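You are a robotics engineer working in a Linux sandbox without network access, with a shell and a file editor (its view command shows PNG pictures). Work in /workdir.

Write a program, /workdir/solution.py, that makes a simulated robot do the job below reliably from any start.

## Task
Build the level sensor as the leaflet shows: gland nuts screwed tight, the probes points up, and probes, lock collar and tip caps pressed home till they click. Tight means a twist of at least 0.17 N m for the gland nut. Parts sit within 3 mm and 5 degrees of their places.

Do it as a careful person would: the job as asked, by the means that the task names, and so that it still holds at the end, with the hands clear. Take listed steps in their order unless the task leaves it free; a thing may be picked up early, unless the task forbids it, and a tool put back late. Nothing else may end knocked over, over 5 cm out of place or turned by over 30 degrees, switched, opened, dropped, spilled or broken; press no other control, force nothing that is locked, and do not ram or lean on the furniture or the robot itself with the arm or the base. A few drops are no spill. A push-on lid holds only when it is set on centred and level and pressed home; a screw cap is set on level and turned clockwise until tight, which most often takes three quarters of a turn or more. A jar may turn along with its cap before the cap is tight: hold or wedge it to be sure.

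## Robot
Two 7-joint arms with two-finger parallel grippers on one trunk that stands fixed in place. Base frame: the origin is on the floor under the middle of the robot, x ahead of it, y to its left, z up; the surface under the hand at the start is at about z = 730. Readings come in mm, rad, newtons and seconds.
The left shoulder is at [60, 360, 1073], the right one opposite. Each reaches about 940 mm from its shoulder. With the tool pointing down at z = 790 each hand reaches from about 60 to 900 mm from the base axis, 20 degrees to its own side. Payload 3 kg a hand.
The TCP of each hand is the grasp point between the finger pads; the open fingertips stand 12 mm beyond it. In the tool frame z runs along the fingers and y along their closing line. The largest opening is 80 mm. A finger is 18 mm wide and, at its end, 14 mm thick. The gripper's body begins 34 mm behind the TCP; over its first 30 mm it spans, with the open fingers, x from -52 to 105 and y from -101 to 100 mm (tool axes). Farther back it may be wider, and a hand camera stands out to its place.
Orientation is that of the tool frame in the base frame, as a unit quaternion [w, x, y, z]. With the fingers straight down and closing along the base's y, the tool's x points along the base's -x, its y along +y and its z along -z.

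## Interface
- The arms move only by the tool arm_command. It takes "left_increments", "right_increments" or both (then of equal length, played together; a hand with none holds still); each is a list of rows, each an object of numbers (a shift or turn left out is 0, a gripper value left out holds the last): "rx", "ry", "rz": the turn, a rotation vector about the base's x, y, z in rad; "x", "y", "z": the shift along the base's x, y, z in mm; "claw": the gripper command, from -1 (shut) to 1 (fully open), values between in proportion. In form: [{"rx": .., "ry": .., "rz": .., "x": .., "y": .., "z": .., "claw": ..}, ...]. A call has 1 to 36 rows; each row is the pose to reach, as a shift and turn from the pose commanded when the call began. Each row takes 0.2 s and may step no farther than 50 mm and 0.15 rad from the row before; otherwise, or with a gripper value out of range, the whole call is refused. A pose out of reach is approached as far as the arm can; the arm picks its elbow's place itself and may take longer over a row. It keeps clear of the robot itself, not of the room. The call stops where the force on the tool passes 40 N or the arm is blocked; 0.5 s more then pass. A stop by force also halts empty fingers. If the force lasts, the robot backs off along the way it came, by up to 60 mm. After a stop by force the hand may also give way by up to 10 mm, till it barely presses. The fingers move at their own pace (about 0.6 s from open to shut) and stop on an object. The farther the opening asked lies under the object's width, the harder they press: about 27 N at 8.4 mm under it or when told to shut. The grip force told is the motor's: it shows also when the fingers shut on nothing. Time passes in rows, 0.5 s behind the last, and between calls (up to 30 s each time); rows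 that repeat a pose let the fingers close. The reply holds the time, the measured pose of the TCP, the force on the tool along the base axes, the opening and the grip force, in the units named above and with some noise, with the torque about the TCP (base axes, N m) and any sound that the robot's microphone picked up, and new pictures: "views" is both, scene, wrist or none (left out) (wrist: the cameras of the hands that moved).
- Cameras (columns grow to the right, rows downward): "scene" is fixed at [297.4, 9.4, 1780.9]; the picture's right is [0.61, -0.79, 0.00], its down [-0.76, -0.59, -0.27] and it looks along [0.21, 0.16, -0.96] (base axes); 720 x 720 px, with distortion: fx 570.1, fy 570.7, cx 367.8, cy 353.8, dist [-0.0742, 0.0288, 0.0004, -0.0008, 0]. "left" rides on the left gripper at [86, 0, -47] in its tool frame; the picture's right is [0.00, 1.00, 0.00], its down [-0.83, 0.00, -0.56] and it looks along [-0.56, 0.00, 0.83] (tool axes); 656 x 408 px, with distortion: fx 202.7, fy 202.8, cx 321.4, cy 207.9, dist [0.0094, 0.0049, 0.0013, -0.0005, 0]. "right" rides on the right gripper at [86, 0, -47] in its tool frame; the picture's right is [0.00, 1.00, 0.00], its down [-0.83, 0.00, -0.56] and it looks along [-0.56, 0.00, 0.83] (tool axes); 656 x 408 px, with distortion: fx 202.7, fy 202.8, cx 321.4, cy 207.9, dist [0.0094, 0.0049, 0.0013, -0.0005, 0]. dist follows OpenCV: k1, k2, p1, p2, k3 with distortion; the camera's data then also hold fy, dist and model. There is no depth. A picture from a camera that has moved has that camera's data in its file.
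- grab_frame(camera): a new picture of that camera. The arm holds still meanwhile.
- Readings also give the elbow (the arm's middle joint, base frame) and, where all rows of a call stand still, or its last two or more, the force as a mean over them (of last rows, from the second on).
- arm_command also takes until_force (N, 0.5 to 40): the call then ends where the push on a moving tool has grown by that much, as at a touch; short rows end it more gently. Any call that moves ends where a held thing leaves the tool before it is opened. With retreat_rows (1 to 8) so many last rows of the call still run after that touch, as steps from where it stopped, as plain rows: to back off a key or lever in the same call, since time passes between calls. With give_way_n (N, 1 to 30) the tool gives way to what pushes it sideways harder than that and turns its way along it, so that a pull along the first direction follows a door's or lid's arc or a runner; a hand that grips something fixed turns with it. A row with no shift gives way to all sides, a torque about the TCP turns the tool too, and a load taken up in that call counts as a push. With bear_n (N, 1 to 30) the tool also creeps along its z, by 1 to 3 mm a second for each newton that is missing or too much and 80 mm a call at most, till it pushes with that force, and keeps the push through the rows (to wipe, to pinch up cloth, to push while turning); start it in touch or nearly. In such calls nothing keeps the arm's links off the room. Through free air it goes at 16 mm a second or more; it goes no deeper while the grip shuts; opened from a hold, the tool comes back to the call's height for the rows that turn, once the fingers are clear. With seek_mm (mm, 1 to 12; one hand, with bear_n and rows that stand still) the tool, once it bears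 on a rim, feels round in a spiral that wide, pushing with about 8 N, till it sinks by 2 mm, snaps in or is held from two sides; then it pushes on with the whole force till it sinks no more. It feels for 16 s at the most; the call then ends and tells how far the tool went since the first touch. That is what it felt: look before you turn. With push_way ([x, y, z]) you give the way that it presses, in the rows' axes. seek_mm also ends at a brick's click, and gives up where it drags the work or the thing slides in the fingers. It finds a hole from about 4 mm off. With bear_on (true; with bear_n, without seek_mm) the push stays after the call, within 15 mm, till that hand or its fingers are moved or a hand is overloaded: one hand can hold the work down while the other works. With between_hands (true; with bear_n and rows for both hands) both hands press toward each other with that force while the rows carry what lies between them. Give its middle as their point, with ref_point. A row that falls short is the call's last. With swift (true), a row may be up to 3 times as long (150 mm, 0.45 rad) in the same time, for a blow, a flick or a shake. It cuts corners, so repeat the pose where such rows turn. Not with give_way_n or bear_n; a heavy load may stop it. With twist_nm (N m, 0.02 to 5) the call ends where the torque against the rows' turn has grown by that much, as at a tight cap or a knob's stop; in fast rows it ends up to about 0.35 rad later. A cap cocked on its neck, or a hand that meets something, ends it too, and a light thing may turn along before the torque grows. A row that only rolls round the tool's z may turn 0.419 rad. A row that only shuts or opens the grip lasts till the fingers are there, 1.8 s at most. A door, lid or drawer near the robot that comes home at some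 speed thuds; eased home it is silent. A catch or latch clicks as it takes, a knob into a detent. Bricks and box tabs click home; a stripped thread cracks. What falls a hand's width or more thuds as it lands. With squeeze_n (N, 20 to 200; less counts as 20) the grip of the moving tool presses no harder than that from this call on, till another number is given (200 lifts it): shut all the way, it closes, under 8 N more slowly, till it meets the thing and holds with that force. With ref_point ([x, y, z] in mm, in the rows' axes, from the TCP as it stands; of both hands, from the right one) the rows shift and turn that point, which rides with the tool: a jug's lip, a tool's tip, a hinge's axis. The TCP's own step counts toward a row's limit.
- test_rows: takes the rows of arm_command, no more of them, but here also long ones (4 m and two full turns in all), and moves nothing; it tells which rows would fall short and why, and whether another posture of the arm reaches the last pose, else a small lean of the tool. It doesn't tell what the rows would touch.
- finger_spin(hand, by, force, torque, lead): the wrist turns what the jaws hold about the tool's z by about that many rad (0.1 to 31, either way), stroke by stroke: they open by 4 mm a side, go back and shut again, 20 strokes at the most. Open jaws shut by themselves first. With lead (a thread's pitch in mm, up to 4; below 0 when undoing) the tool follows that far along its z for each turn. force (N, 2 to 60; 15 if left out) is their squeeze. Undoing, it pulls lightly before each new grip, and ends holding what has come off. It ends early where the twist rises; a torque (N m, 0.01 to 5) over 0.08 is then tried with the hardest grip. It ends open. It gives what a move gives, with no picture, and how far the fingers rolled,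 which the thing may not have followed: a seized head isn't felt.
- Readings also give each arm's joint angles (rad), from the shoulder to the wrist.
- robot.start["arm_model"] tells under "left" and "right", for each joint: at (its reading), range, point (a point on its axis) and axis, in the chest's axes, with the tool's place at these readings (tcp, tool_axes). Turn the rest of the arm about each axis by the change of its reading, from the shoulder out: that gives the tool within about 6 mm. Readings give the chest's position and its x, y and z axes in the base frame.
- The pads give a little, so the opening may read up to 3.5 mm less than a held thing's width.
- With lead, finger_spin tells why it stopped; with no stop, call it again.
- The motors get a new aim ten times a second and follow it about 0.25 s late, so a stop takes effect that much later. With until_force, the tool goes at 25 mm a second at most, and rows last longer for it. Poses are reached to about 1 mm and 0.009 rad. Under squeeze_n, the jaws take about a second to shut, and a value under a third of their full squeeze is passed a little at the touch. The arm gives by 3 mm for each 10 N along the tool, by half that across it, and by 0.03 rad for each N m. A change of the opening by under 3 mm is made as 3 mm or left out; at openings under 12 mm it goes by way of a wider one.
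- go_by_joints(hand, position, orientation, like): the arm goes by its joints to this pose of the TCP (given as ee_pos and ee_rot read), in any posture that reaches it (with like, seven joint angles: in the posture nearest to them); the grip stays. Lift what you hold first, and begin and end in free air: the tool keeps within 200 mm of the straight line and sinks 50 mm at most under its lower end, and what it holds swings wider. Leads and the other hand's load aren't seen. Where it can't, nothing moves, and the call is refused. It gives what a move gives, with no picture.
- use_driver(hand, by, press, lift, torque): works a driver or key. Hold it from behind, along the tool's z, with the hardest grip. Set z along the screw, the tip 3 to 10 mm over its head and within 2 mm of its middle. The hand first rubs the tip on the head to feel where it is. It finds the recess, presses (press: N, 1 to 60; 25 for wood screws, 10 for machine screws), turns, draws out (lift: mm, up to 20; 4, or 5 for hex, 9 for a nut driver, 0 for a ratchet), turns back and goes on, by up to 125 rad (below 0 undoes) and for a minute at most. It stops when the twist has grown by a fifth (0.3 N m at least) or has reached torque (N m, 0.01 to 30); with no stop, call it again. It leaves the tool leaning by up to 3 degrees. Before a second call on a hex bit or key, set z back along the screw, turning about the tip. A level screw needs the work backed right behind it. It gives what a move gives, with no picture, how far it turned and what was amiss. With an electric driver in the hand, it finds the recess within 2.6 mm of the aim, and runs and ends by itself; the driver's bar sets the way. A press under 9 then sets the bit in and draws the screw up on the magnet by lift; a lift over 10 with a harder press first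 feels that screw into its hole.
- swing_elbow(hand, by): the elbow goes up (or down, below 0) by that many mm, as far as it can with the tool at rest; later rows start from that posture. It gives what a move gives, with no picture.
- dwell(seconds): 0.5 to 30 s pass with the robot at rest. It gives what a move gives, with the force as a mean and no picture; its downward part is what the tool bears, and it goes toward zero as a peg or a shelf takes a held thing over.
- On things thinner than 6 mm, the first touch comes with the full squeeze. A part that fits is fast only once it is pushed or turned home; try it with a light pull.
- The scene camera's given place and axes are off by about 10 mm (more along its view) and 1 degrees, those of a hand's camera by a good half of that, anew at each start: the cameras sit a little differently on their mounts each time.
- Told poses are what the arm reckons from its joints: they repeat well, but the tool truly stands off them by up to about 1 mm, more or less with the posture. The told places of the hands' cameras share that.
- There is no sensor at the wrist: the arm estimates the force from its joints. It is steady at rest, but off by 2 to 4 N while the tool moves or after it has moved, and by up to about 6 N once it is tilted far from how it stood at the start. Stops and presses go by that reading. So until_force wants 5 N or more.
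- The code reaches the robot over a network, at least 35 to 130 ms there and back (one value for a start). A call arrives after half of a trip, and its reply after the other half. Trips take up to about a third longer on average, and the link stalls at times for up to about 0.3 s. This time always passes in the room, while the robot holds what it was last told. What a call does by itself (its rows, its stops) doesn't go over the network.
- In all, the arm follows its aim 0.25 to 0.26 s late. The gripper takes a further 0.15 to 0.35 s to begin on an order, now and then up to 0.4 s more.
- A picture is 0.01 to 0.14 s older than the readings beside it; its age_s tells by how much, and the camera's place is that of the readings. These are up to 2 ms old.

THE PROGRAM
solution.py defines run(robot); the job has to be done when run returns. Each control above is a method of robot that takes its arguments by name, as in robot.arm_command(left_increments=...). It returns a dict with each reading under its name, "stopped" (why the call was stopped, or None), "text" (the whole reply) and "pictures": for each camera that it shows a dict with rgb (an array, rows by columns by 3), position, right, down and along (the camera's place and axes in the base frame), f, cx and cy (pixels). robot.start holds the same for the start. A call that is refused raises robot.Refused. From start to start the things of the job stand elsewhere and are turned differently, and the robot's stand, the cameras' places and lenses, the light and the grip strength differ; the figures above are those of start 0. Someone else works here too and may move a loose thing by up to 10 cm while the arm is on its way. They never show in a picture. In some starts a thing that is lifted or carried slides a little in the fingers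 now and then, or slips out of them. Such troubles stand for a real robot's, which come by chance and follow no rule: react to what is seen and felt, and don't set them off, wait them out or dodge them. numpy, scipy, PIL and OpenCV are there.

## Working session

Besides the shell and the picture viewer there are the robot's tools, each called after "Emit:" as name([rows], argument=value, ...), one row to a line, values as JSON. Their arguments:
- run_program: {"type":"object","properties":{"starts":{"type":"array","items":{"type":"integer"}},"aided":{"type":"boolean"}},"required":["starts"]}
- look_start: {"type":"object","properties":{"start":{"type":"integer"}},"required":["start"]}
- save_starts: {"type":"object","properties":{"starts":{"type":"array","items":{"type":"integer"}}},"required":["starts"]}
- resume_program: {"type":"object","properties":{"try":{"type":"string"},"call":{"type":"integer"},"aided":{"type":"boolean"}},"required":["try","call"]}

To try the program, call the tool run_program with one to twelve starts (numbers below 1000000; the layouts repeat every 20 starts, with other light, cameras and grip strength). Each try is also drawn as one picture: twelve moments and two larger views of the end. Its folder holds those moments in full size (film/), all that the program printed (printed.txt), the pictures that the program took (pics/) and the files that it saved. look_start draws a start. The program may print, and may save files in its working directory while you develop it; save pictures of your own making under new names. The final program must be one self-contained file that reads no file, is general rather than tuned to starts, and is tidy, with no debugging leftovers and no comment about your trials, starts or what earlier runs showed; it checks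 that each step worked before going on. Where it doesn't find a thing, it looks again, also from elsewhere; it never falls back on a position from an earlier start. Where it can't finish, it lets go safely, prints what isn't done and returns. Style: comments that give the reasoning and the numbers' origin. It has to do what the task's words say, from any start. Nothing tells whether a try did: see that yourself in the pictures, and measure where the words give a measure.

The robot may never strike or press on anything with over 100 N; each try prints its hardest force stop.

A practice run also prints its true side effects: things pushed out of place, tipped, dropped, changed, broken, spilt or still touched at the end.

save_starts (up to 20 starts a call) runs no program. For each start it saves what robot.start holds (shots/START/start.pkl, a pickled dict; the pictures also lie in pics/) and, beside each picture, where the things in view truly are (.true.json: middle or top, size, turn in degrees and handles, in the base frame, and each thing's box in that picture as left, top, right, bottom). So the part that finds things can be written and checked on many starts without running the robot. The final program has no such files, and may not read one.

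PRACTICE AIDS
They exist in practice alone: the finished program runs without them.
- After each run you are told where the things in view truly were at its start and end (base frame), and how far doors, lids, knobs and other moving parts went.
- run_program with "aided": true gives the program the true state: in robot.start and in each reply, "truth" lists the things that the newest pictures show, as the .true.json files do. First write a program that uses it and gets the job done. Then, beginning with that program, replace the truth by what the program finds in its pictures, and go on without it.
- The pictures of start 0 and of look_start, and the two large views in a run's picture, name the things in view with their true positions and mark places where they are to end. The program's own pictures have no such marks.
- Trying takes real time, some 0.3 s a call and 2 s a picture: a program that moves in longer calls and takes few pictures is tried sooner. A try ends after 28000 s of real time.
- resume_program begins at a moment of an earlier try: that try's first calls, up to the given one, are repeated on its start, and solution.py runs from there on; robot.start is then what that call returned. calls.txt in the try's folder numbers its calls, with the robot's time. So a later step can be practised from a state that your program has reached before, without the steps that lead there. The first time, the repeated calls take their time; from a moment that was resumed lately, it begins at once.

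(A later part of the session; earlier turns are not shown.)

```bash
cd /workdir; cat src/00_head.py src/10_geometry.py src/20_sight.py
```

```text
"""Builds the level sensor as its leaflet shows.

The hand cameras are calibrated on the two boards, and every part is found by its
colour and measured by fitting its shape to the edges in several pictures. The head
is stood where both arms reach it, and each part is brought by the hand that has the
best way to it. Each step goes round the same loop - look, pick, measure in the
fingers, feel the way in, fasten - till pictures, clicks and twist show the part home.
A part that has slipped or has been moved is searched for and taken as it lies.
"""
import itertools
import re
from collections import namedtuple
from contextlib import suppress
from functools import lru_cache

import cv2
import numpy as np
from scipy.ndimage import map_coordinates
from scipy.spatial.transform import Rotation

# ---------------------------------------------------------------------------
# Geometry. Lengths are in mm and angles in degrees; a pose is a 4 x 4 matrix.
# ---------------------------------------------------------------------------

UP = np.array([0., 0., 1.])
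FINGERS_DOWN = np.diag([-1., 1., -1., 1.])


def pose_of(place, rotation=np.eye(3)):
    pose = np.eye(4)
    pose[:3, :3], pose[:3, 3] = rotation, place
    return pose


def frame(place=(0, 0, 0), yaw=0., tilt=0., roll=0.):
    """The pose whose z axis leans by `tilt` toward the bearing `yaw`, and whose y axis rises by `roll`."""
    (cy, ct, cr), (sy, st, sr) = np.cos(np.radians([yaw, tilt, roll])), np.sin(np.radians([yaw, tilt, roll]))
    return pose_of(place, [[cy * ct - sy * sr * st, -sy * cr, cy * st + sy * sr * ct],
                           [sy * ct + cy * sr * st, cy * cr, sy * st - cy * sr * ct], [-cr * st, sr, cr * ct]])


def nudge(step):
    """The pose of a shift (mm) and a rotation vector (degrees)."""
    return pose_of(step[:3], cv2.Rodrigues(np.radians(step[3:6]))[0])


def inverse(pose):
    return pose_of(-pose[:3, 3] @ pose[:3, :3], pose[:3, :3].T)


def carry(pose, points):
    return np.asarray(points, float) @ pose[:3, :3].T + pose[:3, 3]


def unit(vectors):
    return vectors / (np.linalg.norm(vectors, axis=-1, keepdims=True) + 1e-9)


def bearing(vector):
    return np.degrees(np.arctan2(vector[1], vector[0]))


def heading(yaw):
    return frame(yaw=yaw)[:3, 0]


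def tilt_of(pose):
    return np.degrees(np.arccos(np.clip(pose[2, 2], -1, 1)))


def wrap(angle, period=360):
    return (angle + period / 2) % period - period / 2


def apart(a, b):
    """The distance of two places as seen from above."""
    return np.hypot(a[0] - b[0], a[1] - b[1])


def spread(low, high, step):
    return np.linspace(low, high, int(np.ceil(abs(high - low) / step)) + 1)


def block(xs, ys, zs, step=1e9):
    """Points on the edges and faces of a box, at most `step` apart."""
    grid = np.stack(np.meshgrid(*[spread(*ends, step) for ends in (xs, ys, zs)]), -1).reshape(-1, 3)
    return grid[((grid == grid.min(0)) | (grid == grid.max(0))).any(1)]


def slab(length, width, zs, at=(0, 0), step=1e9):
    return block((-length / 2, length / 2), (-width / 2, width / 2), zs, step) + (*at, 0)


def lathe(profile, at=(0, 0), sides=20):
    """Points on a body of revolution with this profile of (radius, height)."""
    angles = np.arange(sides) * 2 * np.pi / sides
    return np.vstack([np.c_[at[0] + r * np.cos(angles), at[1] + r * np.sin(angles), np.full(sides, z)]
                      for r, z in profile])


def rod(radius, zs, at=(0, 0), sides=12):
    return lathe([(radius, z) for z in zs], at, sides)


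class Stance(namedtuple('Stance', 'place yaw lean roll', defaults=(0., 0.))):
    """A pose of the TCP. The camera looks along `yaw`, a positive `lean` raises it, and `roll` is the
    slope of the closing line. Unlike a matrix, the yaw keeps count of whole turns, as the wrist has to."""

    @staticmethod
    def of(tool):
        return Stance(tool[:3, 3], bearing(tool[:3, 1]) - 90,
                      *np.degrees([np.arctan2(tool[2, 0], -tool[2, 2]), np.arcsin(np.clip(tool[2, 1], -1, 1))]))

    @property
    def pose(self):
        return frame(*self) @ FINGERS_DOWN

    def shifted(self, step):
        return self._replace(place=self.place + step)

    def raised(self, by):
        return self.shifted(UP * by)


def path_through(stances, shift, turn):
    """The way through these stances in even steps of at most `shift` and `turn`, without its start."""
    table = np.array([[*stance.place, *stance[1:]] for stance in stances])
    shifts, turns = np.linalg.norm(np.diff(table, axis=0).reshape(-1, 2, 3), axis=2).T
    ends = np.cumsum([0, *np.maximum(shifts / shift, turns / turn) + 1e-9])
    steps = np.array([np.interp(spread(0, ends[-1], 1)[1:], ends, column) for column in table.T]).T
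    return [Stance(step[:3], *step[3:]) for step in steps]


# ---------------------------------------------------------------------------
# Seeing. Colours say roughly where a thing is; its outlines say exactly.
# ---------------------------------------------------------------------------

TABLE_RGB = np.array([100., 118., 98.])   # every camera is balanced to show the table so


def ramp(value, none, full):
    return np.clip((value - none) / (full - none), 0, 1)


def hue_near(view, red, blue, red_reach, blue_reach):
    off = np.hypot((view.red - red) / red_reach, (view.blue - blue) / blue_reach)
    return ramp(off, 1.4, 0.6)


def glint(view):
    """Thin light lines: a probe that has fallen mirrors the ceiling. Table and wood are alike in this mix."""
    pale = cv2.GaussianBlur(view.rgb[..., ::2].min(2), (0, 0), 0.6)
    return ramp(cv2.morphologyEx(pale, cv2.MORPH_TOPHAT, cv2.getStructuringElement(cv2.MORPH_ELLIPSE, (11, 11))), 6, 30)


def black(view):
    """Dark and colourless. Wood in the hand's shadow comes close to that, but is no darker than what is round it."""
    shade = view.light / cv2.morphologyEx(view.light, cv2.MORPH_CLOSE, np.ones((21, 21)))
    not_table = np.maximum(ramp(view.red, -0.12, -0.03), ramp(view.light, 0.3, 0.18))
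    not_wood = np.maximum(ramp(view.blue, -0.4, -0.28), ramp(shade, 0.75, 0.55))
    dull = ramp(view.red, 0.55, 0.35) * ramp(view.blue, -0.8, -0.55)
    return ramp(view.light, 0.68, 0.45) * dull * not_table * not_wood


# How much each pixel looks like a material, from 0 to 1. red and blue are
# log(R/G) and log(B/G), which shade hardly changes; light is G over the table's G.
LOOKS = {
    'table': lambda v: hue_near(v, -0.17, -0.18, 0.11, 0.11) * ramp(v.light, 0.35, 0.55),
    'wood': lambda v: hue_near(v, 0.21, -0.43, 0.14, 0.17) * ramp(v.light, 0.5, 0.7),
    'white': lambda v: hue_near(v, 0.02, -0.07, 0.14, 0.15) * ramp(v.light, 0.9, 1.2),
    'steel': lambda v: hue_near(v, 0.02, -0.1, 0.11, 0.17) * ramp(v.light, 0.3, 0.5),
    'glint': glint,
    'blue': lambda v: ramp(v.blue - v.red, 0.15, 0.4),
    'rust': lambda v: hue_near(v, 0.8, -0.37, 0.3, 0.3),
    'brass': lambda v: (np.maximum(ramp(v.blue, -0.5, -0.65), ramp(v.blue, -0.2, -0.3) * ramp(v.light, 1.6, 1.8))
                        * ramp(v.red, -0.28, -0.15) * ramp(v.red + 0.35 * v.blue, 0.22, 0.12)),
    'orange': lambda v: ramp(v.red + 0.35 * v.blue, 0.09, 0.18) * ramp(v.blue, -0.5, -0.62),
    'yellow': lambda v: ramp(v.blue, -0.65, -1.15) * ramp(abs(v.red - 0.25), 0.35, 0.2),
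    'red': lambda v: ramp(v.red, 0.6, 1.0) * ramp(v.blue, -0.85, -0.6),
    'green': lambda v: ramp(v.red, -0.27, -0.48) * ramp(v.blue, -0.27, -0.48),
    'black': black,
}

# The mix of R, G and B that is higher inside an outline than around it. A mix is
# linear, so blur doesn't move the edge. None takes any step in colour.
EDGES = {
    'wood': (1, -1, 0), 'blue': (-1, 0, 1), 'black': (-0.4, -0.4, -0.2), 'white': (0, 0, 1),
    'rust': (1, -1, 0), 'orange': (1, -1, 0), 'red': (1, -1, 0), 'green': (-1, 0.7, -0.3),
    'yellow': (0.4, 0.4, -1), 'stud': (1, 0, -1), 'hole': (-0.4, -0.4, -0.2), 'steel': None, 'brass': None,
}


class Lens:
    """What is learnt about one hand's camera and holds for all its pictures."""

    def __init__(self, picture):
        self.matrix = np.array([[picture['f'], 0, picture['cx']], [0, picture['fy'], picture['cy']], [0, 0, 1.]])
        self.size = picture['rgb'].shape[1::-1]
        self.maps = cv2.initUndistortRectifyMap(self.matrix, np.array(picture['dist'], float), None,
                                                self.matrix, self.size, cv2.CV_32FC1)
        self.gain = np.ones(3)
        self.mount = np.zeros(6)   # from the told place of the camera to the true one


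class View:
    """An undistorted picture, with the pose and the opening of the hand that took it."""

    def __init__(self, picture, lens, tool, gap):
        self.lens, self.tool, self.gap = lens, tool, gap
        self.told = pose_of(picture['position'], np.array([picture[k] for k in ('right', 'down', 'along')]).T)
        self.raw = cv2.remap(picture['rgb'].astype(np.float32), *lens.maps, cv2.INTER_CUBIC,
                             borderMode=cv2.BORDER_REPLICATE).clip(0, 255)
        self.balance()

    def balance(self):
        self.rgb = self.raw * self.lens.gain.astype(np.float32)
        r, g, b = cv2.split(cv2.GaussianBlur(self.rgb, (0, 0), 0.6) + 4)   # the 4 calms the grain in the dark
        self.red, self.blue, self.light = np.log(r / g), np.log(b / g), g / (TABLE_RGB[1] + 4)
        self.looks = {}

    def look(self, material):
        if material not in self.looks:
            self.looks[material] = LOOKS[material](self).astype(np.float32)
        return self.looks[material]

    def colours(self, pixels):
        return np.stack([sample(self.rgb[..., i], pixels) for i in range(3)], -1)

    def camera(self, mount=None):
        return self.told @ nudge(self.lens.mount if mount is None else mount)

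    def project(self, points, mount=None):
        seen = carry(inverse(self.camera(mount)), points)
        seen[..., 2] = np.maximum(seen[..., 2], 5)
        return (seen @ self.lens.matrix.T)[..., :2] / seen[..., 2:]

    def paint(self, mask, points, value, rim=0):
        pixels = np.clip(self.project(points), -4000, 4000)
        hull = cv2.convexHull(np.round(pixels * 8).astype(np.int32))
        cv2.fillConvexPoly(mask, hull, value, cv2.LINE_8, 3)
        if rim:
            cv2.polylines(mask, [hull], True, value, 2 * rim, cv2.LINE_8, 3)

    def clear_of(self, pieces=(), fingers=True):
        """The mask of the pixels that show neither the hand nor these convex pieces."""
        mask = np.zeros(self.rgb.shape[:2], np.uint8)
        mask[5:-26, 7:-7] = 1   # the rims are made up by undistorting; the palm shows in the last rows
        for box in finger_boxes(self.gap) if fingers else ():
            self.paint(mask, carry(self.tool, block(*box)), 0, 3)
        for piece in pieces:
            self.paint(mask, piece, 0, 2)
        return mask


def sample(image, pixels):
    return map_coordinates(image, [pixels[..., 1], pixels[..., 0]], order=1, mode='constant')


def likeness(material, points, views, masks, unseen=0.):
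    """How much the points, a grid or a list of rows of them, look like the material in the views that show
    them. A thing that is nearer or farther falls on other points in each view, and so fades."""
    total = count = 0
    for view, mask in zip(views, masks):
        pixels = view.project(points).astype(np.float32)
        shown = cv2.remap(mask, pixels, None, cv2.INTER_NEAREST)
        total = total + shown * cv2.remap(view.look(material), pixels, None, cv2.INTER_LINEAR)
        count = count + shown
    return np.where(count, total / np.maximum(count, 1 + (len(views) > 2)), unseen).astype(np.float32)


Marks = namedtuple('Marks', 'first second share normal edge strong')


def trace(view, mask, pixels, material, reach):
    """Walk round the convex outline of `pixels` and find the picture's edge
    within `reach` pixels of each step."""
    hull = cv2.convexHull(pixels.astype(np.float32), returnPoints=False)[:, 0]
    after = np.roll(hull, -1)
    sides = pixels[after] - pixels[hull]
    lengths = np.linalg.norm(sides, axis=1) + 1e-9
    ends = np.cumsum(lengths)
    count = int(np.clip(ends[-1] / 2, 12, 300))
    walked = (np.arange(count) + 0.5) * ends[-1] / count
    side = np.searchsorted(ends, walked)
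    share = 1 - ((ends[side] - walked) / lengths[side])[:, None]
    spots = pixels[hull[side]] + share * sides[side]
    normals = sides[side][:, ::-1] * (1, -1) / lengths[side][:, None]
    shown = sample(mask, spots) > 0
    side, share, spots, normals = side[shown], share[shown], spots[shown], normals[shown]

    offsets = np.arange(-reach - 1.25, reach + 1.3, 0.5)
    across = spots[:, None] + offsets[:, None] * normals[:, None]
    colours = view.colours(across)
    steps, offsets = colours[:, :-3] - colours[:, 3:], offsets[:-3] + 0.75
    steps = np.linalg.norm(steps, axis=2) if EDGES[material] is None else steps @ EDGES[material]
    likely = steps * np.exp(-0.5 * (offsets / reach) ** 2)
    if material in LOOKS:   # an edge that has the right colour inside it, and there only, comes first
        inside, outside = (sample(view.look(material), spots[:, None] + (offsets + by)[:, None] * normals[:, None])
                           for by in (-1.5, 2))
        likely *= (0.3 + inside) * (1.2 - outside)
    best = np.argmax(likely[:, 1:-1], axis=1) + 1
    before, peak, behind = (steps[np.arange(len(best)), best + i] for i in (-1, 0, 1))
    between = np.clip(0.5 * (before - behind) / np.minimum(before - 2 * peak + behind, -1e-6), -1, 1)
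    edges = spots + (offsets[best] + 0.5 * between)[:, None] * normals
    return Marks(hull[side], after[side], share, normals, edges, peak > 6)   # the grain makes steps of up to 6


def adjust(outlines, doubt, views, masks, reaches=(6, 3, 2, 2)):
    """Find the numbers x for which outlines(x, view), a list of (pixels, material), lie on
    the edges in the views. x is expected within `doubt` of zero. Also returns how
    well the outlines in sight lie on an edge, from 0 to 1."""
    free = np.diag(np.array(doubt, float))[np.nonzero(doubt)]
    scaled = np.zeros(len(free))
    for reach in reaches:
        marks = [[trace(view, mask, pixels, material, reach) for pixels, material in outlines(scaled @ free, view)]
                 for view, mask in zip(views, masks)]
        strong = np.concatenate([mark.strong for row in marks for mark in row])

        def misses(scaled):
            return np.concatenate([
                ((pixels[m.first] * (1 - m.share) + pixels[m.second] * m.share - m.edge) * m.normal).sum(1)
                for view, row in zip(views, marks) for (pixels, _), m in zip(outlines(scaled @ free, view), row)])

        miss = misses(scaled)
        slopes = np.array([(misses(scaled + probe) - miss) / 0.01 for probe in 0.01 * np.eye(len(free))]).T
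        step = np.zeros(len(free))
        for _ in range(6):
            weights = strong / (1 + ((miss + slopes @ step) / (0.25 * reach)) ** 2)   # other things' edges count little
            step = -np.linalg.solve(slopes.T @ (slopes * weights[:, None]) + np.eye(len(free)),
                                    slopes.T @ (weights * miss) + scaled)
        scaled = scaled + step
    on_edge = strong / (1 + misses(scaled) ** 2)
    return scaled @ free, on_edge.sum() / max(len(on_edge), 20)


class Chart:
    """A square grid laid over the table, onto which pictures are thrown."""

    def __init__(self, middle, reach, step):
        self.step = step
        line = np.arange(-reach, reach + step / 2, step)
        self.xy = np.stack(np.meshgrid(middle[0] + line, middle[1] + line, indexing='ij'), -1)

    def of(self, material, height, views, masks, unseen=0.):
        """How much each cell looks like the material if it lies at this height."""
        cells = np.dstack([self.xy, np.broadcast_to(height, self.xy.shape[:2])])
        return likeness(material, cells, views, masks, unseen)

    def cover(self, layer, yaw, length, width, ahead=0.):
        """The mean of the layer under a rectangle that is turned by yaw, for each cell."""
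        half = int((abs(ahead) + np.hypot(length, width) / 2) / self.step) + 1
        along, across = carry(frame(yaw=-yaw), np.dstack([*np.mgrid[-half:half + 1, -half:half + 1] * self.step,
                                                          np.zeros((2 * half + 1,) * 2)])).transpose(2, 0, 1)[:2]
        kernel = (ramp(abs(along - ahead) - length / 2, self.step / 2, -self.step / 2)
                  * ramp(abs(across) - width / 2, self.step / 2, -self.step / 2))
        return cv2.filter2D(layer, -1, (kernel / kernel.sum()).astype(np.float32), borderType=cv2.BORDER_CONSTANT)

    def patch(self, layer, yaw, length, width, rim):
        """How much more the layer holds in a rectangle than in a rim round it, up to 1."""
        share = length * width / ((length + 2 * rim) * (width + 2 * rim))
        inner = self.cover(layer, yaw, length, width)
        return inner - (self.cover(layer, yaw, length + 2 * rim, width + 2 * rim) - share * inner) / (1 - share)

    def peaks(self, score, yaws, spacing, count=1):
        """The best (score, place, yaw) of score(yaw), at least `spacing` apart."""
        scores = np.array([score(yaw) for yaw in yaws])
        best, found = scores.max(0), []
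        for _ in range(count):
            cell = np.unravel_index(np.argmax(best), best.shape)
            found.append((best[cell], self.xy[cell], yaws[np.argmax(scores[:, cell[0], cell[1]])]))
            best = np.where(np.linalg.norm(self.xy - self.xy[cell], axis=2) < spacing, -9, best)
        return found


def finger_boxes(gap):
    """Each finger's end, its slant and its root as (xs, ys, zs) in tool axes."""
    steps = [((0, 14.3), (-6, 12)), ((7, 23), (-14, -6)), ((13, 32), (-34, -14))]
    return [((-9.5, 9.5), sorted(side * (gap / 2 + y) for y in ys), zs) for ys, zs in steps for side in (-1, 1)]
```

```bash
cd /workdir; cat src/30_things.py
```

```text
# ---------------------------------------------------------------------------
# The kit. Sizes are measured on the parts. Each shape has its origin in the
# middle of its foot, with x along its length and z up as it is built in.
# ---------------------------------------------------------------------------

TABLE = 730.
PITCH = 46.          # from stud to stud
BOARD_HEIGHT = 9.
SUPPORT_TOP = 21.    # over the table: gasket, plate and spacer wait on two ribs each
LEAFLET_LEAN = 29.


class Shape:
    """Convex solids, each (points, material), of which the first is the body. Solids of no
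    material are only obstacles. Holes are rings of points in the top or the foot. `hold`
    is the height at which the middle of the pads takes the thing from above."""

    def __init__(self, name, solids, holes=(), hold=0., reversible=False):
        self.name, self.solids, self.holes, self.hold, self.reversible = name, solids, holes, hold, reversible
        body, self.material = solids[0]
        self.length, self.width, self.height = np.ptp(body, axis=0)
        self.round = abs(self.length - self.width) < 1
        self.size = max(self.length, self.height)
        self.small = self.size < 30
        self.waist = body[body[:, 0] > self.length / 2 - 0.1, 2].max()   # up to here it has its full width
        self.skin = slab(self.length, self.width, (0, self.height), step=6)
        self.bulk = [points for points, _ in solids]


def turned(name, material, profile, holes, hold, reversible=False):
    return Shape(name, [(lathe(profile), material)], [lathe([hole]) for hole in holes], hold, reversible)


def bar(name, material, length, width, height, bore, hold):
    return Shape(name, [(slab(length, width, (0, height)), material)],
                 [lathe([(bore, height)], (k * PITCH, 0)) for k in (-1, 0, 1)], hold)


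def board(name, fittings):
    return Shape(name, [(slab(260, 250, (0, BOARD_HEIGHT)), 'wood')] + fittings)


def ribs(x, y, length):
    return [(slab(length, 9, (BOARD_HEIGHT, SUPPORT_TOP), (x, y + side * 23)), None) for side in (-1, 1)]


def pins(radius, height, places, material='black'):
    return [(rod(radius, (BOARD_HEIGHT, BOARD_HEIGHT + height), at), material) for at in places]


HEAD = Shape('sensor head', [(slab(155.5, 75.3, (0.5, 43.5)), 'blue'), (slab(20, 20, (12, 32), (87, 0)), None)]
             + [(rod(6, (44, 63.5), (k * PITCH, 0), 20), 'stud') for k in (-1, 0, 1)], hold=34)
GASKET = bar('gasket', 'rust', 136, 40, 4, bore=6.6, hold=5)
PLATE = bar('mounting plate', 'steel', 184, 50, 5, bore=6.6, hold=5)
SPACER = bar('spacer bar', 'white', 116, 22, 9, bore=2.6, hold=7)
NUT = turned('gland nut', 'brass', [(11.8, 0), (11.8, 14), (10.7, 18)], [(2.9, 18), (6.2, 0)], hold=14)
PROBE = turned('probe', 'steel', [(2, 0), (2, 191.5), (0.45, 199)], [], hold=176)
SLEEVES = {colour: turned(colour + ' sleeve', colour, [(5.8, 0), (5.8, 122)], [(2.5, 122), (2.5, 0)], 114, True)
           for colour in ('yellow', 'red', 'green')}
COLLAR = turned('lock collar', 'orange', [(7.8, 0), (7.8, 10)], [(2.3, 10), (2.3, 0)], 10, True)
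CAP = turned('tip cap', 'black', [(5.8, 0), (5.8, 19.5), (3.8, 22)], [], hold=15)

# What the two boards hold in fixed slots, as (shape, x, y, height over the table).
ROD_SLOTS = [(GASKET, -62, 0, SUPPORT_TOP), (PLATE, 10, 0, SUPPORT_TOP)] + [(PROBE, 85, y, 13) for y in (-15, 35, 85)]
SLEEVE_SLOTS = [(SPACER, 20, 40, SUPPORT_TOP)] + [
    (SLEEVES[colour], 90, y, BOARD_HEIGHT) for colour, y in (('green', 20), ('yellow', -35), ('red', -90))]
ROD_BOARD = board('board of the probes', ribs(-62, 0, 50) + ribs(10, 0, 60)
                  + [(slab(25, 129.3, (BOARD_HEIGHT, 43.2), (85.2, 35)), 'black')])
SLEEVE_BOARD = board('board of the sleeves', ribs(20, 40, 32) + pins(5, 6.5, [(-72, y) for y in (90, 40, -10)])
                     + pins(1.7, 8.5, [(-72, -59), (-72, -99), (-25, -99), (20, -58)], None)
                     + pins(2, 50, [slot[1:3] for slot in SLEEVE_SLOTS[1:]], None))
SLOTS = {ROD_BOARD: ROD_SLOTS, SLEEVE_BOARD: SLEEVE_SLOTS}

# An A3 sheet that leans back; as an obstacle it is a flight of steps.
LEAFLET = Shape('leaflet', [(carry(frame(tilt=LEAFLET_LEAN), slab(0.1, 420, (0, 301))), 'white')])
LEAFLET.bulk = [block((z * np.tan(np.radians(LEAFLET_LEAN)) - 3, 200), (-214, 214), (0, z + 4))
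                for z in range(0, 263, 4)]


class Seat(namedtuple('Seat', 'shape stud foot mouth fastening')):
    """Where a part goes. The studs count -1, 0, 1 toward the cable gland.
    Over the table, the part's foot first meets the work at `mouth` and ends at `foot`."""

    def __str__(self):
        which = ('on the outer stud', 'in the middle', 'at the cable gland')[self.stud + 1]
        return f'{self.shape.name} {which}' if self.shape.round else self.shape.name


# The leaflet's steps. The heights add up from the head's top at 44, its studs' at 64
# and the probes' points at 234.5.
STUDS = (1, 0, -1)
SEATS = ([Seat(GASKET, 0, 44, 64, 'lay'), Seat(PLATE, 0, 48, 64, 'lay')]
         + [Seat(NUT, stud, 53, 64, 'screw') for stud in STUDS]
         + [Seat(PROBE, stud, 35.5, 71, 'click') for stud in STUDS]
         + [Seat(SLEEVES[colour], stud, 71, 234.5, 'lay')
            for colour, stud in (('yellow', -1), ('red', 0), ('green', 1))]
         + [Seat(SPACER, 0, 193, 234.5, 'lay'), Seat(COLLAR, 0, 203, 234.5, 'click')]
         + [Seat(CAP, stud, 219.5, 234.5, 'click') for stud in STUDS])


class Part:
    """A thing and where it is believed to be."""

    def __init__(self, shape, pose):
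        self.shape, self.pose = shape, pose
        self.failed = []      # the hands with which a go at it has failed
        self.detours = 0      # how often it has been put down on its way
        self.sought = False   # whether it has been looked for since it went astray

    @property
    def foot(self):
        return self.pose[:3, 3]

    @property
    def axis(self):
        return self.pose[:3, 2]

    @property
    def middle(self):
        return carry(self.pose, (0, 0, self.shape.height / 2))

    @property
    def stands_tall(self):
        return self.shape.round and not self.shape.small and abs(self.axis[2]) > 0.95

    @property
    def solids(self):
        return [carry(self.pose, points) for points, _ in self.shape.solids]

    def contains(self, point, margin=0.):
        sides = np.array([self.shape.length, self.shape.width, self.shape.height])
        return (np.abs((point - self.middle) @ self.pose[:3, :3]) < sides / 2 + margin).all()

    def end_for_end(self):
        return Part(self.shape, self.pose @ frame((0, 0, self.shape.height), tilt=180))

    def outlines_from(self, view):
        """The (points, material) that have an outline in this view. A hole seen at a slant has none."""
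        eye = carry(inverse(self.pose), view.camera()[:3, 3])
        facing = [hole for hole in self.shape.holes
                  if (eye - hole[0])[2] * np.sign(hole[0, 2] - 1) > 0.4 * np.linalg.norm(eye - hole[0])]
        solids = [solid for solid in self.shape.solids if solid[1]]
        if self.shape in (PLATE, SPACER):   # their sides are as dull as the table; only the face that looks up is light
            (body, material), axis = solids[0], np.argmax(abs(self.pose[2, :3]))
            heights = body[:, axis] * self.pose[2, axis]
            solids = [(body[heights > heights.mean()], material)]
        return solids + [(hole, 'hole') for hole in facing]


def resting(shape, place, ground, yaw, tilt=0.):
    """A part with its middle over `place` and its lowest point on the ground."""
    lift = abs(np.cos(np.radians(tilt))) * shape.height / 2 + np.sin(np.radians(tilt)) * shape.width / 2
    return Part(shape, frame((*place[:2], ground + lift), yaw, tilt) @ frame((0, 0, -shape.height / 2)))
```

```bash
cd /workdir; cat src/40_scene.py
```

```text
# ---------------------------------------------------------------------------
# The scene: all that is known to be on the table.
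# ---------------------------------------------------------------------------

Fit = namedtuple('Fit', 'part score')

SEEN = 0.4   # fits to the real parts score 0.5 to 0.8, fits to anything else under 0.35


class Scene:
    def __init__(self):
        self.boards, self.parts = [], []
        self.astray = []   # parts that were dropped, or weren't seen where they had been
        self.table = np.array([[-2e3, -2e3], [2e3, 2e3]])   # its near right and far left corner

    def lose(self, part):
        self.parts.remove(part)
        self.astray.append(part)
        part.sought = False

    def regain(self, part, pose):
        self.astray = [other for other in self.astray if other is not part]
        self.parts = [other for other in self.parts if other is not part] + [part]
        part.pose = pose

    def move_board(self, plank, pose):
        """Put a board in another place, along with what stands on it."""
        change = pose @ inverse(plank.pose)
        for part in self.parts + self.astray:
            if (np.abs(carry(inverse(plank.pose), part.middle)[:2]) < (130, 125)).all():
                part.pose = change @ part.pose
        plank.pose = pose

    def within_room(self, points):
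        """Walls stand behind and left of the table, and a rack right of its far half."""
        (near, right), far_left = self.table
        in_rack = (points[:, 0] > near + 380) & (points[:, 1] < right)
        return not ((points[:, :2] > far_left - 10).any() or in_rack.any())

    def ground(self, without=()):
        """The relief of all that is broad enough for a part to rest on."""
        broad = [thing for thing in self.boards + self.parts
                 if not thing.shape.round and thing.shape is not LEAFLET and thing not in without]
        return Relief([thing.solids[0] for thing in broad], 0.5)

    def on_table(self, points):
        return ((points[..., :2] > self.table[0] + 8) & (points[..., :2] < self.table[1])).all(-1)

    def solids(self, without=()):
        """The convex pieces that block the view. The thin pins don't, and parts may stand on them."""
        return ([solid for each in self.boards for solid in each.solids[1:] if np.ptp(solid[:, 0]) > 5]
                + [solid for part in self.parts if part not in without for solid in part.solids])

    def relief(self, margin, without=()):
        unseen = [part for part in self.astray if part.stands_tall]   # they may well be there all the same
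        return Relief([carry(thing.pose, points) for thing in self.boards + self.parts + unseen
                       if thing not in without for points in thing.shape.bulk], margin)

    def masks(self, part, views, without=()):
        """For each view, the pixels where nothing is in front of the part."""
        solids, masks = self.solids(without), []
        for view in views:
            eye = view.camera()[:3, 3]
            masks.append(view.clear_of([solid for solid in solids if hides(solid, part, eye)]))
        return masks

    def fit(self, part, views, doubt, masks=None, pivot=None, reaches=(6, 3, 2, 2)):
        """Move a copy of the part onto its edges in the views. `doubt` is how far it may
        shift along and turn about the axes of `pivot`; those of the base if left out."""
        masks = masks or self.masks(part, views, [part])
        pivot = frame(part.middle) if pivot is None else pivot
        local = inverse(pivot) @ part.pose
        drawn = {view: part.outlines_from(view) for view in views}

        def outlines(x, view):
            pose = pivot @ nudge(x) @ local
            return [(view.project(carry(pose, points)), material) for points, material in drawn[view]]

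        x, on_edges = adjust(outlines, doubt, views, masks, reaches)
        moved = Part(part.shape, pivot @ nudge(x) @ local)
        return Fit(moved, on_edges * np.sqrt((streak if part.shape is PROBE else contrast)(moved, views, masks)))

    def slots(self, plank):
        """The parts as they stand on a board before anything has been taken from it."""
        return [Part(shape, plank.pose @ frame(place, 90)) for shape, *place in SLOTS[plank.shape]]

    def discover(self, shape, middle, reach, views, count):
        """Up to `count` things of this shape that the scene doesn't hold yet."""
        spots = self.spots(shape, middle, reach, views, 2 * count + 1)
        spots += [[part] for plank in self.boards for part in self.slots(plank)
                  if part.shape is shape and apart(part.middle, middle) < reach]
        found, ground = [], self.ground()
        for part, score in sorted((self.best(guesses, views) for guesses in spots), key=lambda fit: -fit.score):
            known = any(other.contains(part.middle, 5 * (other.shape is shape))
                        for other in self.parts + found if other.shape is not LEAFLET)
            possible = self.on_table(part.middle) and part.middle[2] > ground.at(part.middle) - 2
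            if score > SEEN and possible and not known:
                found.append(part)
        return found[:count]

    def spots(self, shape, middle, reach, views, count, without=()):
        """Where the colour of this shape gathers, as lists of the poses that it may have there."""
        alike = [part.solids[0] for part in self.parts if part not in without and part.shape in (shape, LEAFLET)]
        if shape is CAP:
            alike += [solid for plank in self.boards for solid, (_, material) in zip(plank.solids, plank.shape.solids)
                      if material == 'black']
        masks, ground = [view.clear_of(alike) for view in views], self.ground(without)
        if not shape.small and shape is not HEAD:
            return [[part] for part in self.hunt(shape, middle, reach, views, masks, count, without)]

        if shape is HEAD:   # slanting views smear it out; where all of them agree, it is
            chart = Chart(middle, reach, 4)
            layer = np.mean([chart.of('blue', TABLE + z, views, masks) for z in (4, 22, 40)], 0) ** 2
            found = chart.peaks(lambda yaw: chart.cover(layer, yaw, HEAD.length, HEAD.width),
                                range(0, 180, 5), 15, count)
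            return [[resting(HEAD, place, TABLE, yaw)] for score, place, yaw in found if score > 0.12]

        chart = Chart(middle, reach, 2)
        layer = chart.of(shape.material, ground.at(chart.xy) + shape.width / 2, views, masks)
        found = chart.peaks(lambda yaw: chart.patch(layer, yaw, 0.9 * shape.size, 0.9 * shape.width, 6),
                            range(0, 180, 15), 15, count)
        return [[resting(shape, place, ground.at(place), *attitude)
                 for attitude in [(0, 0), (0, 180), *itertools.product(yaw + np.arange(0, 360, 45), (45, 90))]]
                for score, place, yaw in found if score > 0.12]

    def hunt(self, shape, middle, reach, views, masks, count, without):
        """A long thing may lean any way. Lay it through pairs of points that have its colour, and
        let the best of these trials climb to where the colour is on its body and not round it."""
        material, chance = 'glint' if shape is PROBE else shape.material, np.random.default_rng(0)
        rim = np.array([shape.size / 2 + 6, shape.width / 2 + 4, 0])
        body = block((0.48 * -shape.size, 0.48 * shape.size), np.array([-0.3, 0.3]) * shape.width, (0, 0), 9)
        halo = block(*np.c_[-rim, rim], 9)
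        halo, props = halo[(np.abs(halo[:, :2]) > rim[:2] - 0.1).any(1)], self.relief(3, without)
        ground = self.ground(without)

        def colour(points):
            possible = (points[..., 2] > ground.at(points) - 2) & self.on_table(points)
            return np.where(possible, likeness(material, points, views, masks), -0.3)

        def merit(places, turns):
            on, around = (places[:, None] + np.einsum('nij,mj->nmi', turns.as_matrix(), each) for each in (body, halo))
            afloat = (on[..., 2] - props.at(on)).min(1) - shape.width / 2
            return colour(on).mean(1) - likeness(material, around, views, masks).mean(1) - ramp(afloat, 2, 60)

        points = chance.uniform((-reach, -reach, 0), (reach, reach, 1), (1000, 1000, 3)) + (*middle[:2], 0)
        points[..., 2] = ground.at(points) + 0.5 * shape.size * points[..., 2] ** 2   # most of a thing lies low
        points = points.reshape(-1, 3)[np.argsort(-colour(points).ravel())[:1200]]
        first, second = points[chance.integers(len(points), size=(2, 20000))]
        x, y, z = (second - first).T
        turns = Rotation.from_euler('ZYX', np.c_[np.arctan2(y, x), -np.arctan2(z, np.hypot(x, y)),
                                                 chance.uniform(-1.6, 1.6, len(x))])
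        places = (first + second) / 2
        order = np.argsort(-merit(places, turns))
        order = order[np.sort(np.unique(np.round(places[order] / 25), axis=0, return_index=True)[1])[:30]]
        places, turns = places[order], turns[order]
        for scale in np.geomspace(1, 0.15, 12):
            steps = scale * chance.normal(0, (25, 1 + shape.width / 8, 4, 0.5, 0.06, 0.06), (len(order), 60, 6))
            steps *= chance.random(steps.shape) < 0.5
            steps[:, 0], parents = 0, np.repeat(np.arange(len(order)), 60)
            shifts, twists = np.split(steps.reshape(-1, 6), 2, axis=1)
            places = places[parents] + turns[parents].apply(shifts)
            turns = turns[parents] * Rotation.from_rotvec(twists)
            merits = merit(places, turns)
            order = merits.reshape(-1, 60).argmax(1) + 60 * np.arange(len(order))
            places, turns, merits = places[order], turns[order], merits[order]

        found = []
        for index in np.argsort(-merits):
            pose = pose_of(places[index], turns[int(index)].as_matrix())
            pose = pose @ frame(tilt=90) if shape.round else pose @ frame(roll=180 * (pose[2, 2] < 0))
            part = Part(shape, pose @ frame((0, 0, -shape.height / 2)))
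            if merits[index] > 0.15 and all(np.linalg.norm(part.middle - other.middle) > 25 for other in found):
                found.append(part)
        return found[:count]

    def best(self, guesses, views, without=()):
        """The best fit that comes of these guesses at one thing."""
        shape = guesses[0].shape
        masks = self.masks(guesses[0], views, without)
        tipping = 20 if shape.small else 6
        doubt = (4, 4, 4, tipping, tipping, 20)
        if shape is PROBE and guesses[0].stands_tall:   # holder and head keep it upright; lines near it mislead
            guesses = [Part(shape, frame(guess.middle + (x, y, -shape.height / 2)))
                       for guess in guesses for x, y in itertools.product((0, -2.5, 2.5), repeat=2)]
            doubt = (2, 2, 0, 0, 0, 0)
        fits = [self.fit(guess, views, doubt, masks, reaches=(7, 4, 3) if shape.width < 30 else (12, 8, 5, 3))
                for guess in guesses]
        fits = [self.fit(fit.part, views, doubt, masks, reaches=(4, 3, 2, 2))
                for fit in sorted(fits, key=lambda fit: -fit.score)[:3]]
        best = max(fits, key=lambda fit: fit.score)
        if best.part.stands_tall:
            return best

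        # Most things stand or lie level; the pictures have to show it clearly if one doesn't.
        fits = [best]
        if shape.round:
            fits.append(self.fit(best.part.end_for_end(), views, doubt, masks, reaches=(3, 2, 2)))
        ranked, ground = [(fit.score, fit) for fit in fits], self.ground(without)
        props = ground if shape.small else self.relief(0.5, without)
        for part in [fit.part for fit in fits] + (guesses if len(guesses) == 1 else []):
            tilt = 90 * round(tilt_of(part.pose) / 90) if shape.round else 0
            under = props.at(part.middle + (0 if shape.small else 0.6) * (carry(part.pose, shape.skin) - part.middle))
            level = resting(shape, part.middle, under[under < part.middle[2] + 4].max(initial=TABLE),
                            bearing(part.axis if shape.round else part.pose[:, 0]), tilt)
            fit = self.fit(level, views, (3, 3, 0.7, 0, 0, 10), masks, reaches=(4, 3, 2, 2))
            if abs(fit.part.middle[2] - level.middle[2]) < 2.5:
                fit.part.pose[2, 3] = level.pose[2, 3]
            ranked.append((fit.score + ({0: 0.06, 90: 0.04, 180: 0}[tilt] if shape.round else 0.1), fit))
        thinnest = min(shape.width, shape.height)
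        sunk = [fit for _, fit in ranked if fit.part.middle[2] - thinnest / 2 < ground.at(fit.part.middle) - 2]
        return max(ranked, key=lambda pair: pair[0] - any(pair[1] is fit for fit in sunk))[1]


def hides(solid, part, eye):
    """Whether the solid is in front of the part: it is on the eye's side of the plane that parts them best."""
    own = part.solids[0]
    ring = np.array([heading(yaw) for yaw in range(0, 360, 15)])
    normals = np.vstack([UP, -UP, ring, (ring if part.shape.round else ring[:, ::-1]) @ part.pose[:3, :3].T])
    near, far = (solid @ normals.T).min(0), (own @ normals.T).max(0)
    best = np.argmax(near - far)
    if near[best] - far[best] < -2.5:   # one is threaded through the other
        return np.ptp(solid[:, :2], axis=0).max() > np.ptp(own[:, :2], axis=0).max() and part.shape is not PROBE
    return eye @ normals[best] > far[best]


def contrast(part, views, masks):
    """How much more the part's colour shows on its body than just around it, from 0 to 1."""
    inside, around = [], []
    for view, mask in zip(views, masks):
        zones = np.zeros_like(mask)
        view.paint(zones, part.solids[0], 1, rim=3)
        view.paint(zones, part.solids[0], 2)
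        inside.append(view.look(part.shape.material)[zones * mask == 2])
        around.append(view.look(part.shape.material)[zones * mask == 1])
    inside, around = np.concatenate(inside), np.concatenate(around)
    return max(inside.mean() - around.mean(), 0) if len(inside) and len(around) else 0


def streak(part, views, masks):
    """A probe mirrors its surroundings and has no colour of its own. This tells how
    much of it differs in the same way from what is on its left and on its right."""
    axis = carry(part.pose, np.outer(spread(0, part.shape.height - 8, 3), UP))
    differences = []
    for view, mask in zip(views, masks):
        pixels = view.project(axis)
        aside = unit(np.cross(axis - view.camera()[:3, 3], part.axis))
        aside = view.project(axis + aside * part.shape.width / 2) - pixels
        aside *= 1 + 2 / np.maximum(np.linalg.norm(aside, axis=1), 0.1)[:, None]   # two pixels beyond its edge
        on, left, right = (view.colours(pixels + side * aside) for side in (0, -1, 1))
        differences.append(((on - left) * (on - right)).sum(1)[sample(mask, pixels) > 0])
    differences = np.concatenate(differences)
    return ramp(differences, 20, 150).sum() / max(len(differences), 15)


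def by_its_ends(probe, views, masks):
    """Shift a fallen probe lengthwise, and turn it end for end if need be, till the width that the views show
    along it falls off as it should: at once at the foot, over 7.5 mm at the point. The score is about 1."""
    along, shifts = np.arange(-50, 250, 0.5), np.arange(-40, 40.1, 0.5)
    axis, merits = carry(probe.pose, np.outer(along, UP)), np.zeros((2, len(shifts)))
    for view, mask in zip(views, masks):
        eye = view.camera()[:3, 3]
        aside = unit(np.cross(axis - eye, probe.axis))
        pixels = view.project(axis[:, None] + spread(-6, 6, 0.25)[:, None] * aside[:, None])
        pale = view.colours(pixels)[..., ::2].min(2)
        width = ramp(pale - np.maximum(pale[:, :4].mean(1), pale[:, -4:].mean(1))[:, None], 12, 60).sum(1) / 4
        for turned_round, (end, inward) in itertools.product((0, 1), ((0, 1), (PROBE.height, -1))):
            depth = inward * (along - end - shifts[:, None])
            window = (sample(mask, pixels).min(1) > 0) & (np.abs(depth - 5) < 11)
            model = window * np.interp(depth, (-0.5, 0.5, 7.5), (0, 1 if (end > 0) == turned_round else 0.3, 1))
            explained, flat = ((each @ width) ** 2 / ((each ** 2).sum(1) + 1e-9) for each in (model, 1. * window))
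            sharpness = min(120 / np.linalg.norm(carry(probe.pose, UP * end) - eye), 1) ** 2
            merits[turned_round] += sharpness * (explained - flat) / (window @ width ** 2 + 15)
    turned_round, index = np.unravel_index(np.argmax(merits), merits.shape)
    moved = Part(PROBE, probe.pose @ frame(UP * shifts[index]))
    return Fit(moved.end_for_end() if turned_round else moved, merits.max())


class Relief:
    """The height of the things over each mm of the table, widened by a margin. A hand that
    is above it can also come and go straight up."""

    CORNER, SIZE = np.array([0, -700]), np.array([1200, 1800])

    def __init__(self, solids, margin):
        self.top = np.full(self.SIZE, TABLE, np.float32)
        for solid in sorted(solids, key=lambda solid: solid[:, 2].max()):
            hull = cv2.convexHull(np.round((solid[:, :2] - self.CORNER)[:, ::-1] * 8).astype(np.int32))
            cv2.fillConvexPoly(self.top, hull, solid[:, 2].max(), cv2.LINE_8, 3)
            cv2.polylines(self.top, [hull], True, solid[:, 2].max(), round(2 * margin), cv2.LINE_8, 3)

    def at(self, points):
        cells = np.clip(np.round(points[..., :2] - self.CORNER).astype(int), 0, self.SIZE - 1)
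        return self.top[cells[..., 0], cells[..., 1]]

    def depth_of(self, points):
        return np.max(self.at(points) - points[:, 2])


# Palm, plug, camera and wrist in tool axes, as points so close that no probe slips between them.
HAND_BOXES = (((-32, 32), (-103, 103), (-160, -34)), ((-53, -25), (-21, 21), (-110, -44)),
              ((25, 106), (-24, 24), (-110, -34)), ((-60, 60), (-60, 60), (-270, -160)))
HAND_BODY, HAND_CORNERS = (np.vstack([block(*box, step) for box in HAND_BOXES]) for step in (6, 300))
FOREARM = np.vstack([rod(55, spread(-60, 130, 24), (-back, 0)) for back in (0, 70, 140)])


@lru_cache(maxsize=None)
def finger_points(gap):
    return np.vstack([block(*box, 3) for box in finger_boxes(gap)])


class Clearance:
    """Tells how far a hand has to be raised to be clear of the scene. Its body, which is known less
    well than the fingers, keeps a wider margin, and the arm, which picks its own posture, the widest."""

    def __init__(self, scene, margin, without=(), hand=None):
        self.near, self.wide = (scene.relief(each, without) for each in (margin, margin + min(margin + 1, 6)))
        self.hand, self.widest = hand, hand and scene.relief(min(10 + 8 * margin, 100), without)

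    def lift(self, stance, gaps, load=()):
        pose = stance.pose
        points = np.vstack([finger_points(round(gap)) for gap in gaps] + [np.reshape(load, (-1, 3))])
        return max(self.near.depth_of(carry(pose, points)) + 0.7, self.wide.depth_of(carry(pose, HAND_BODY)) + 3,
                   self.widest.depth_of(self.hand.forearm_points(stance)) + 12 if self.hand else -np.inf)
```

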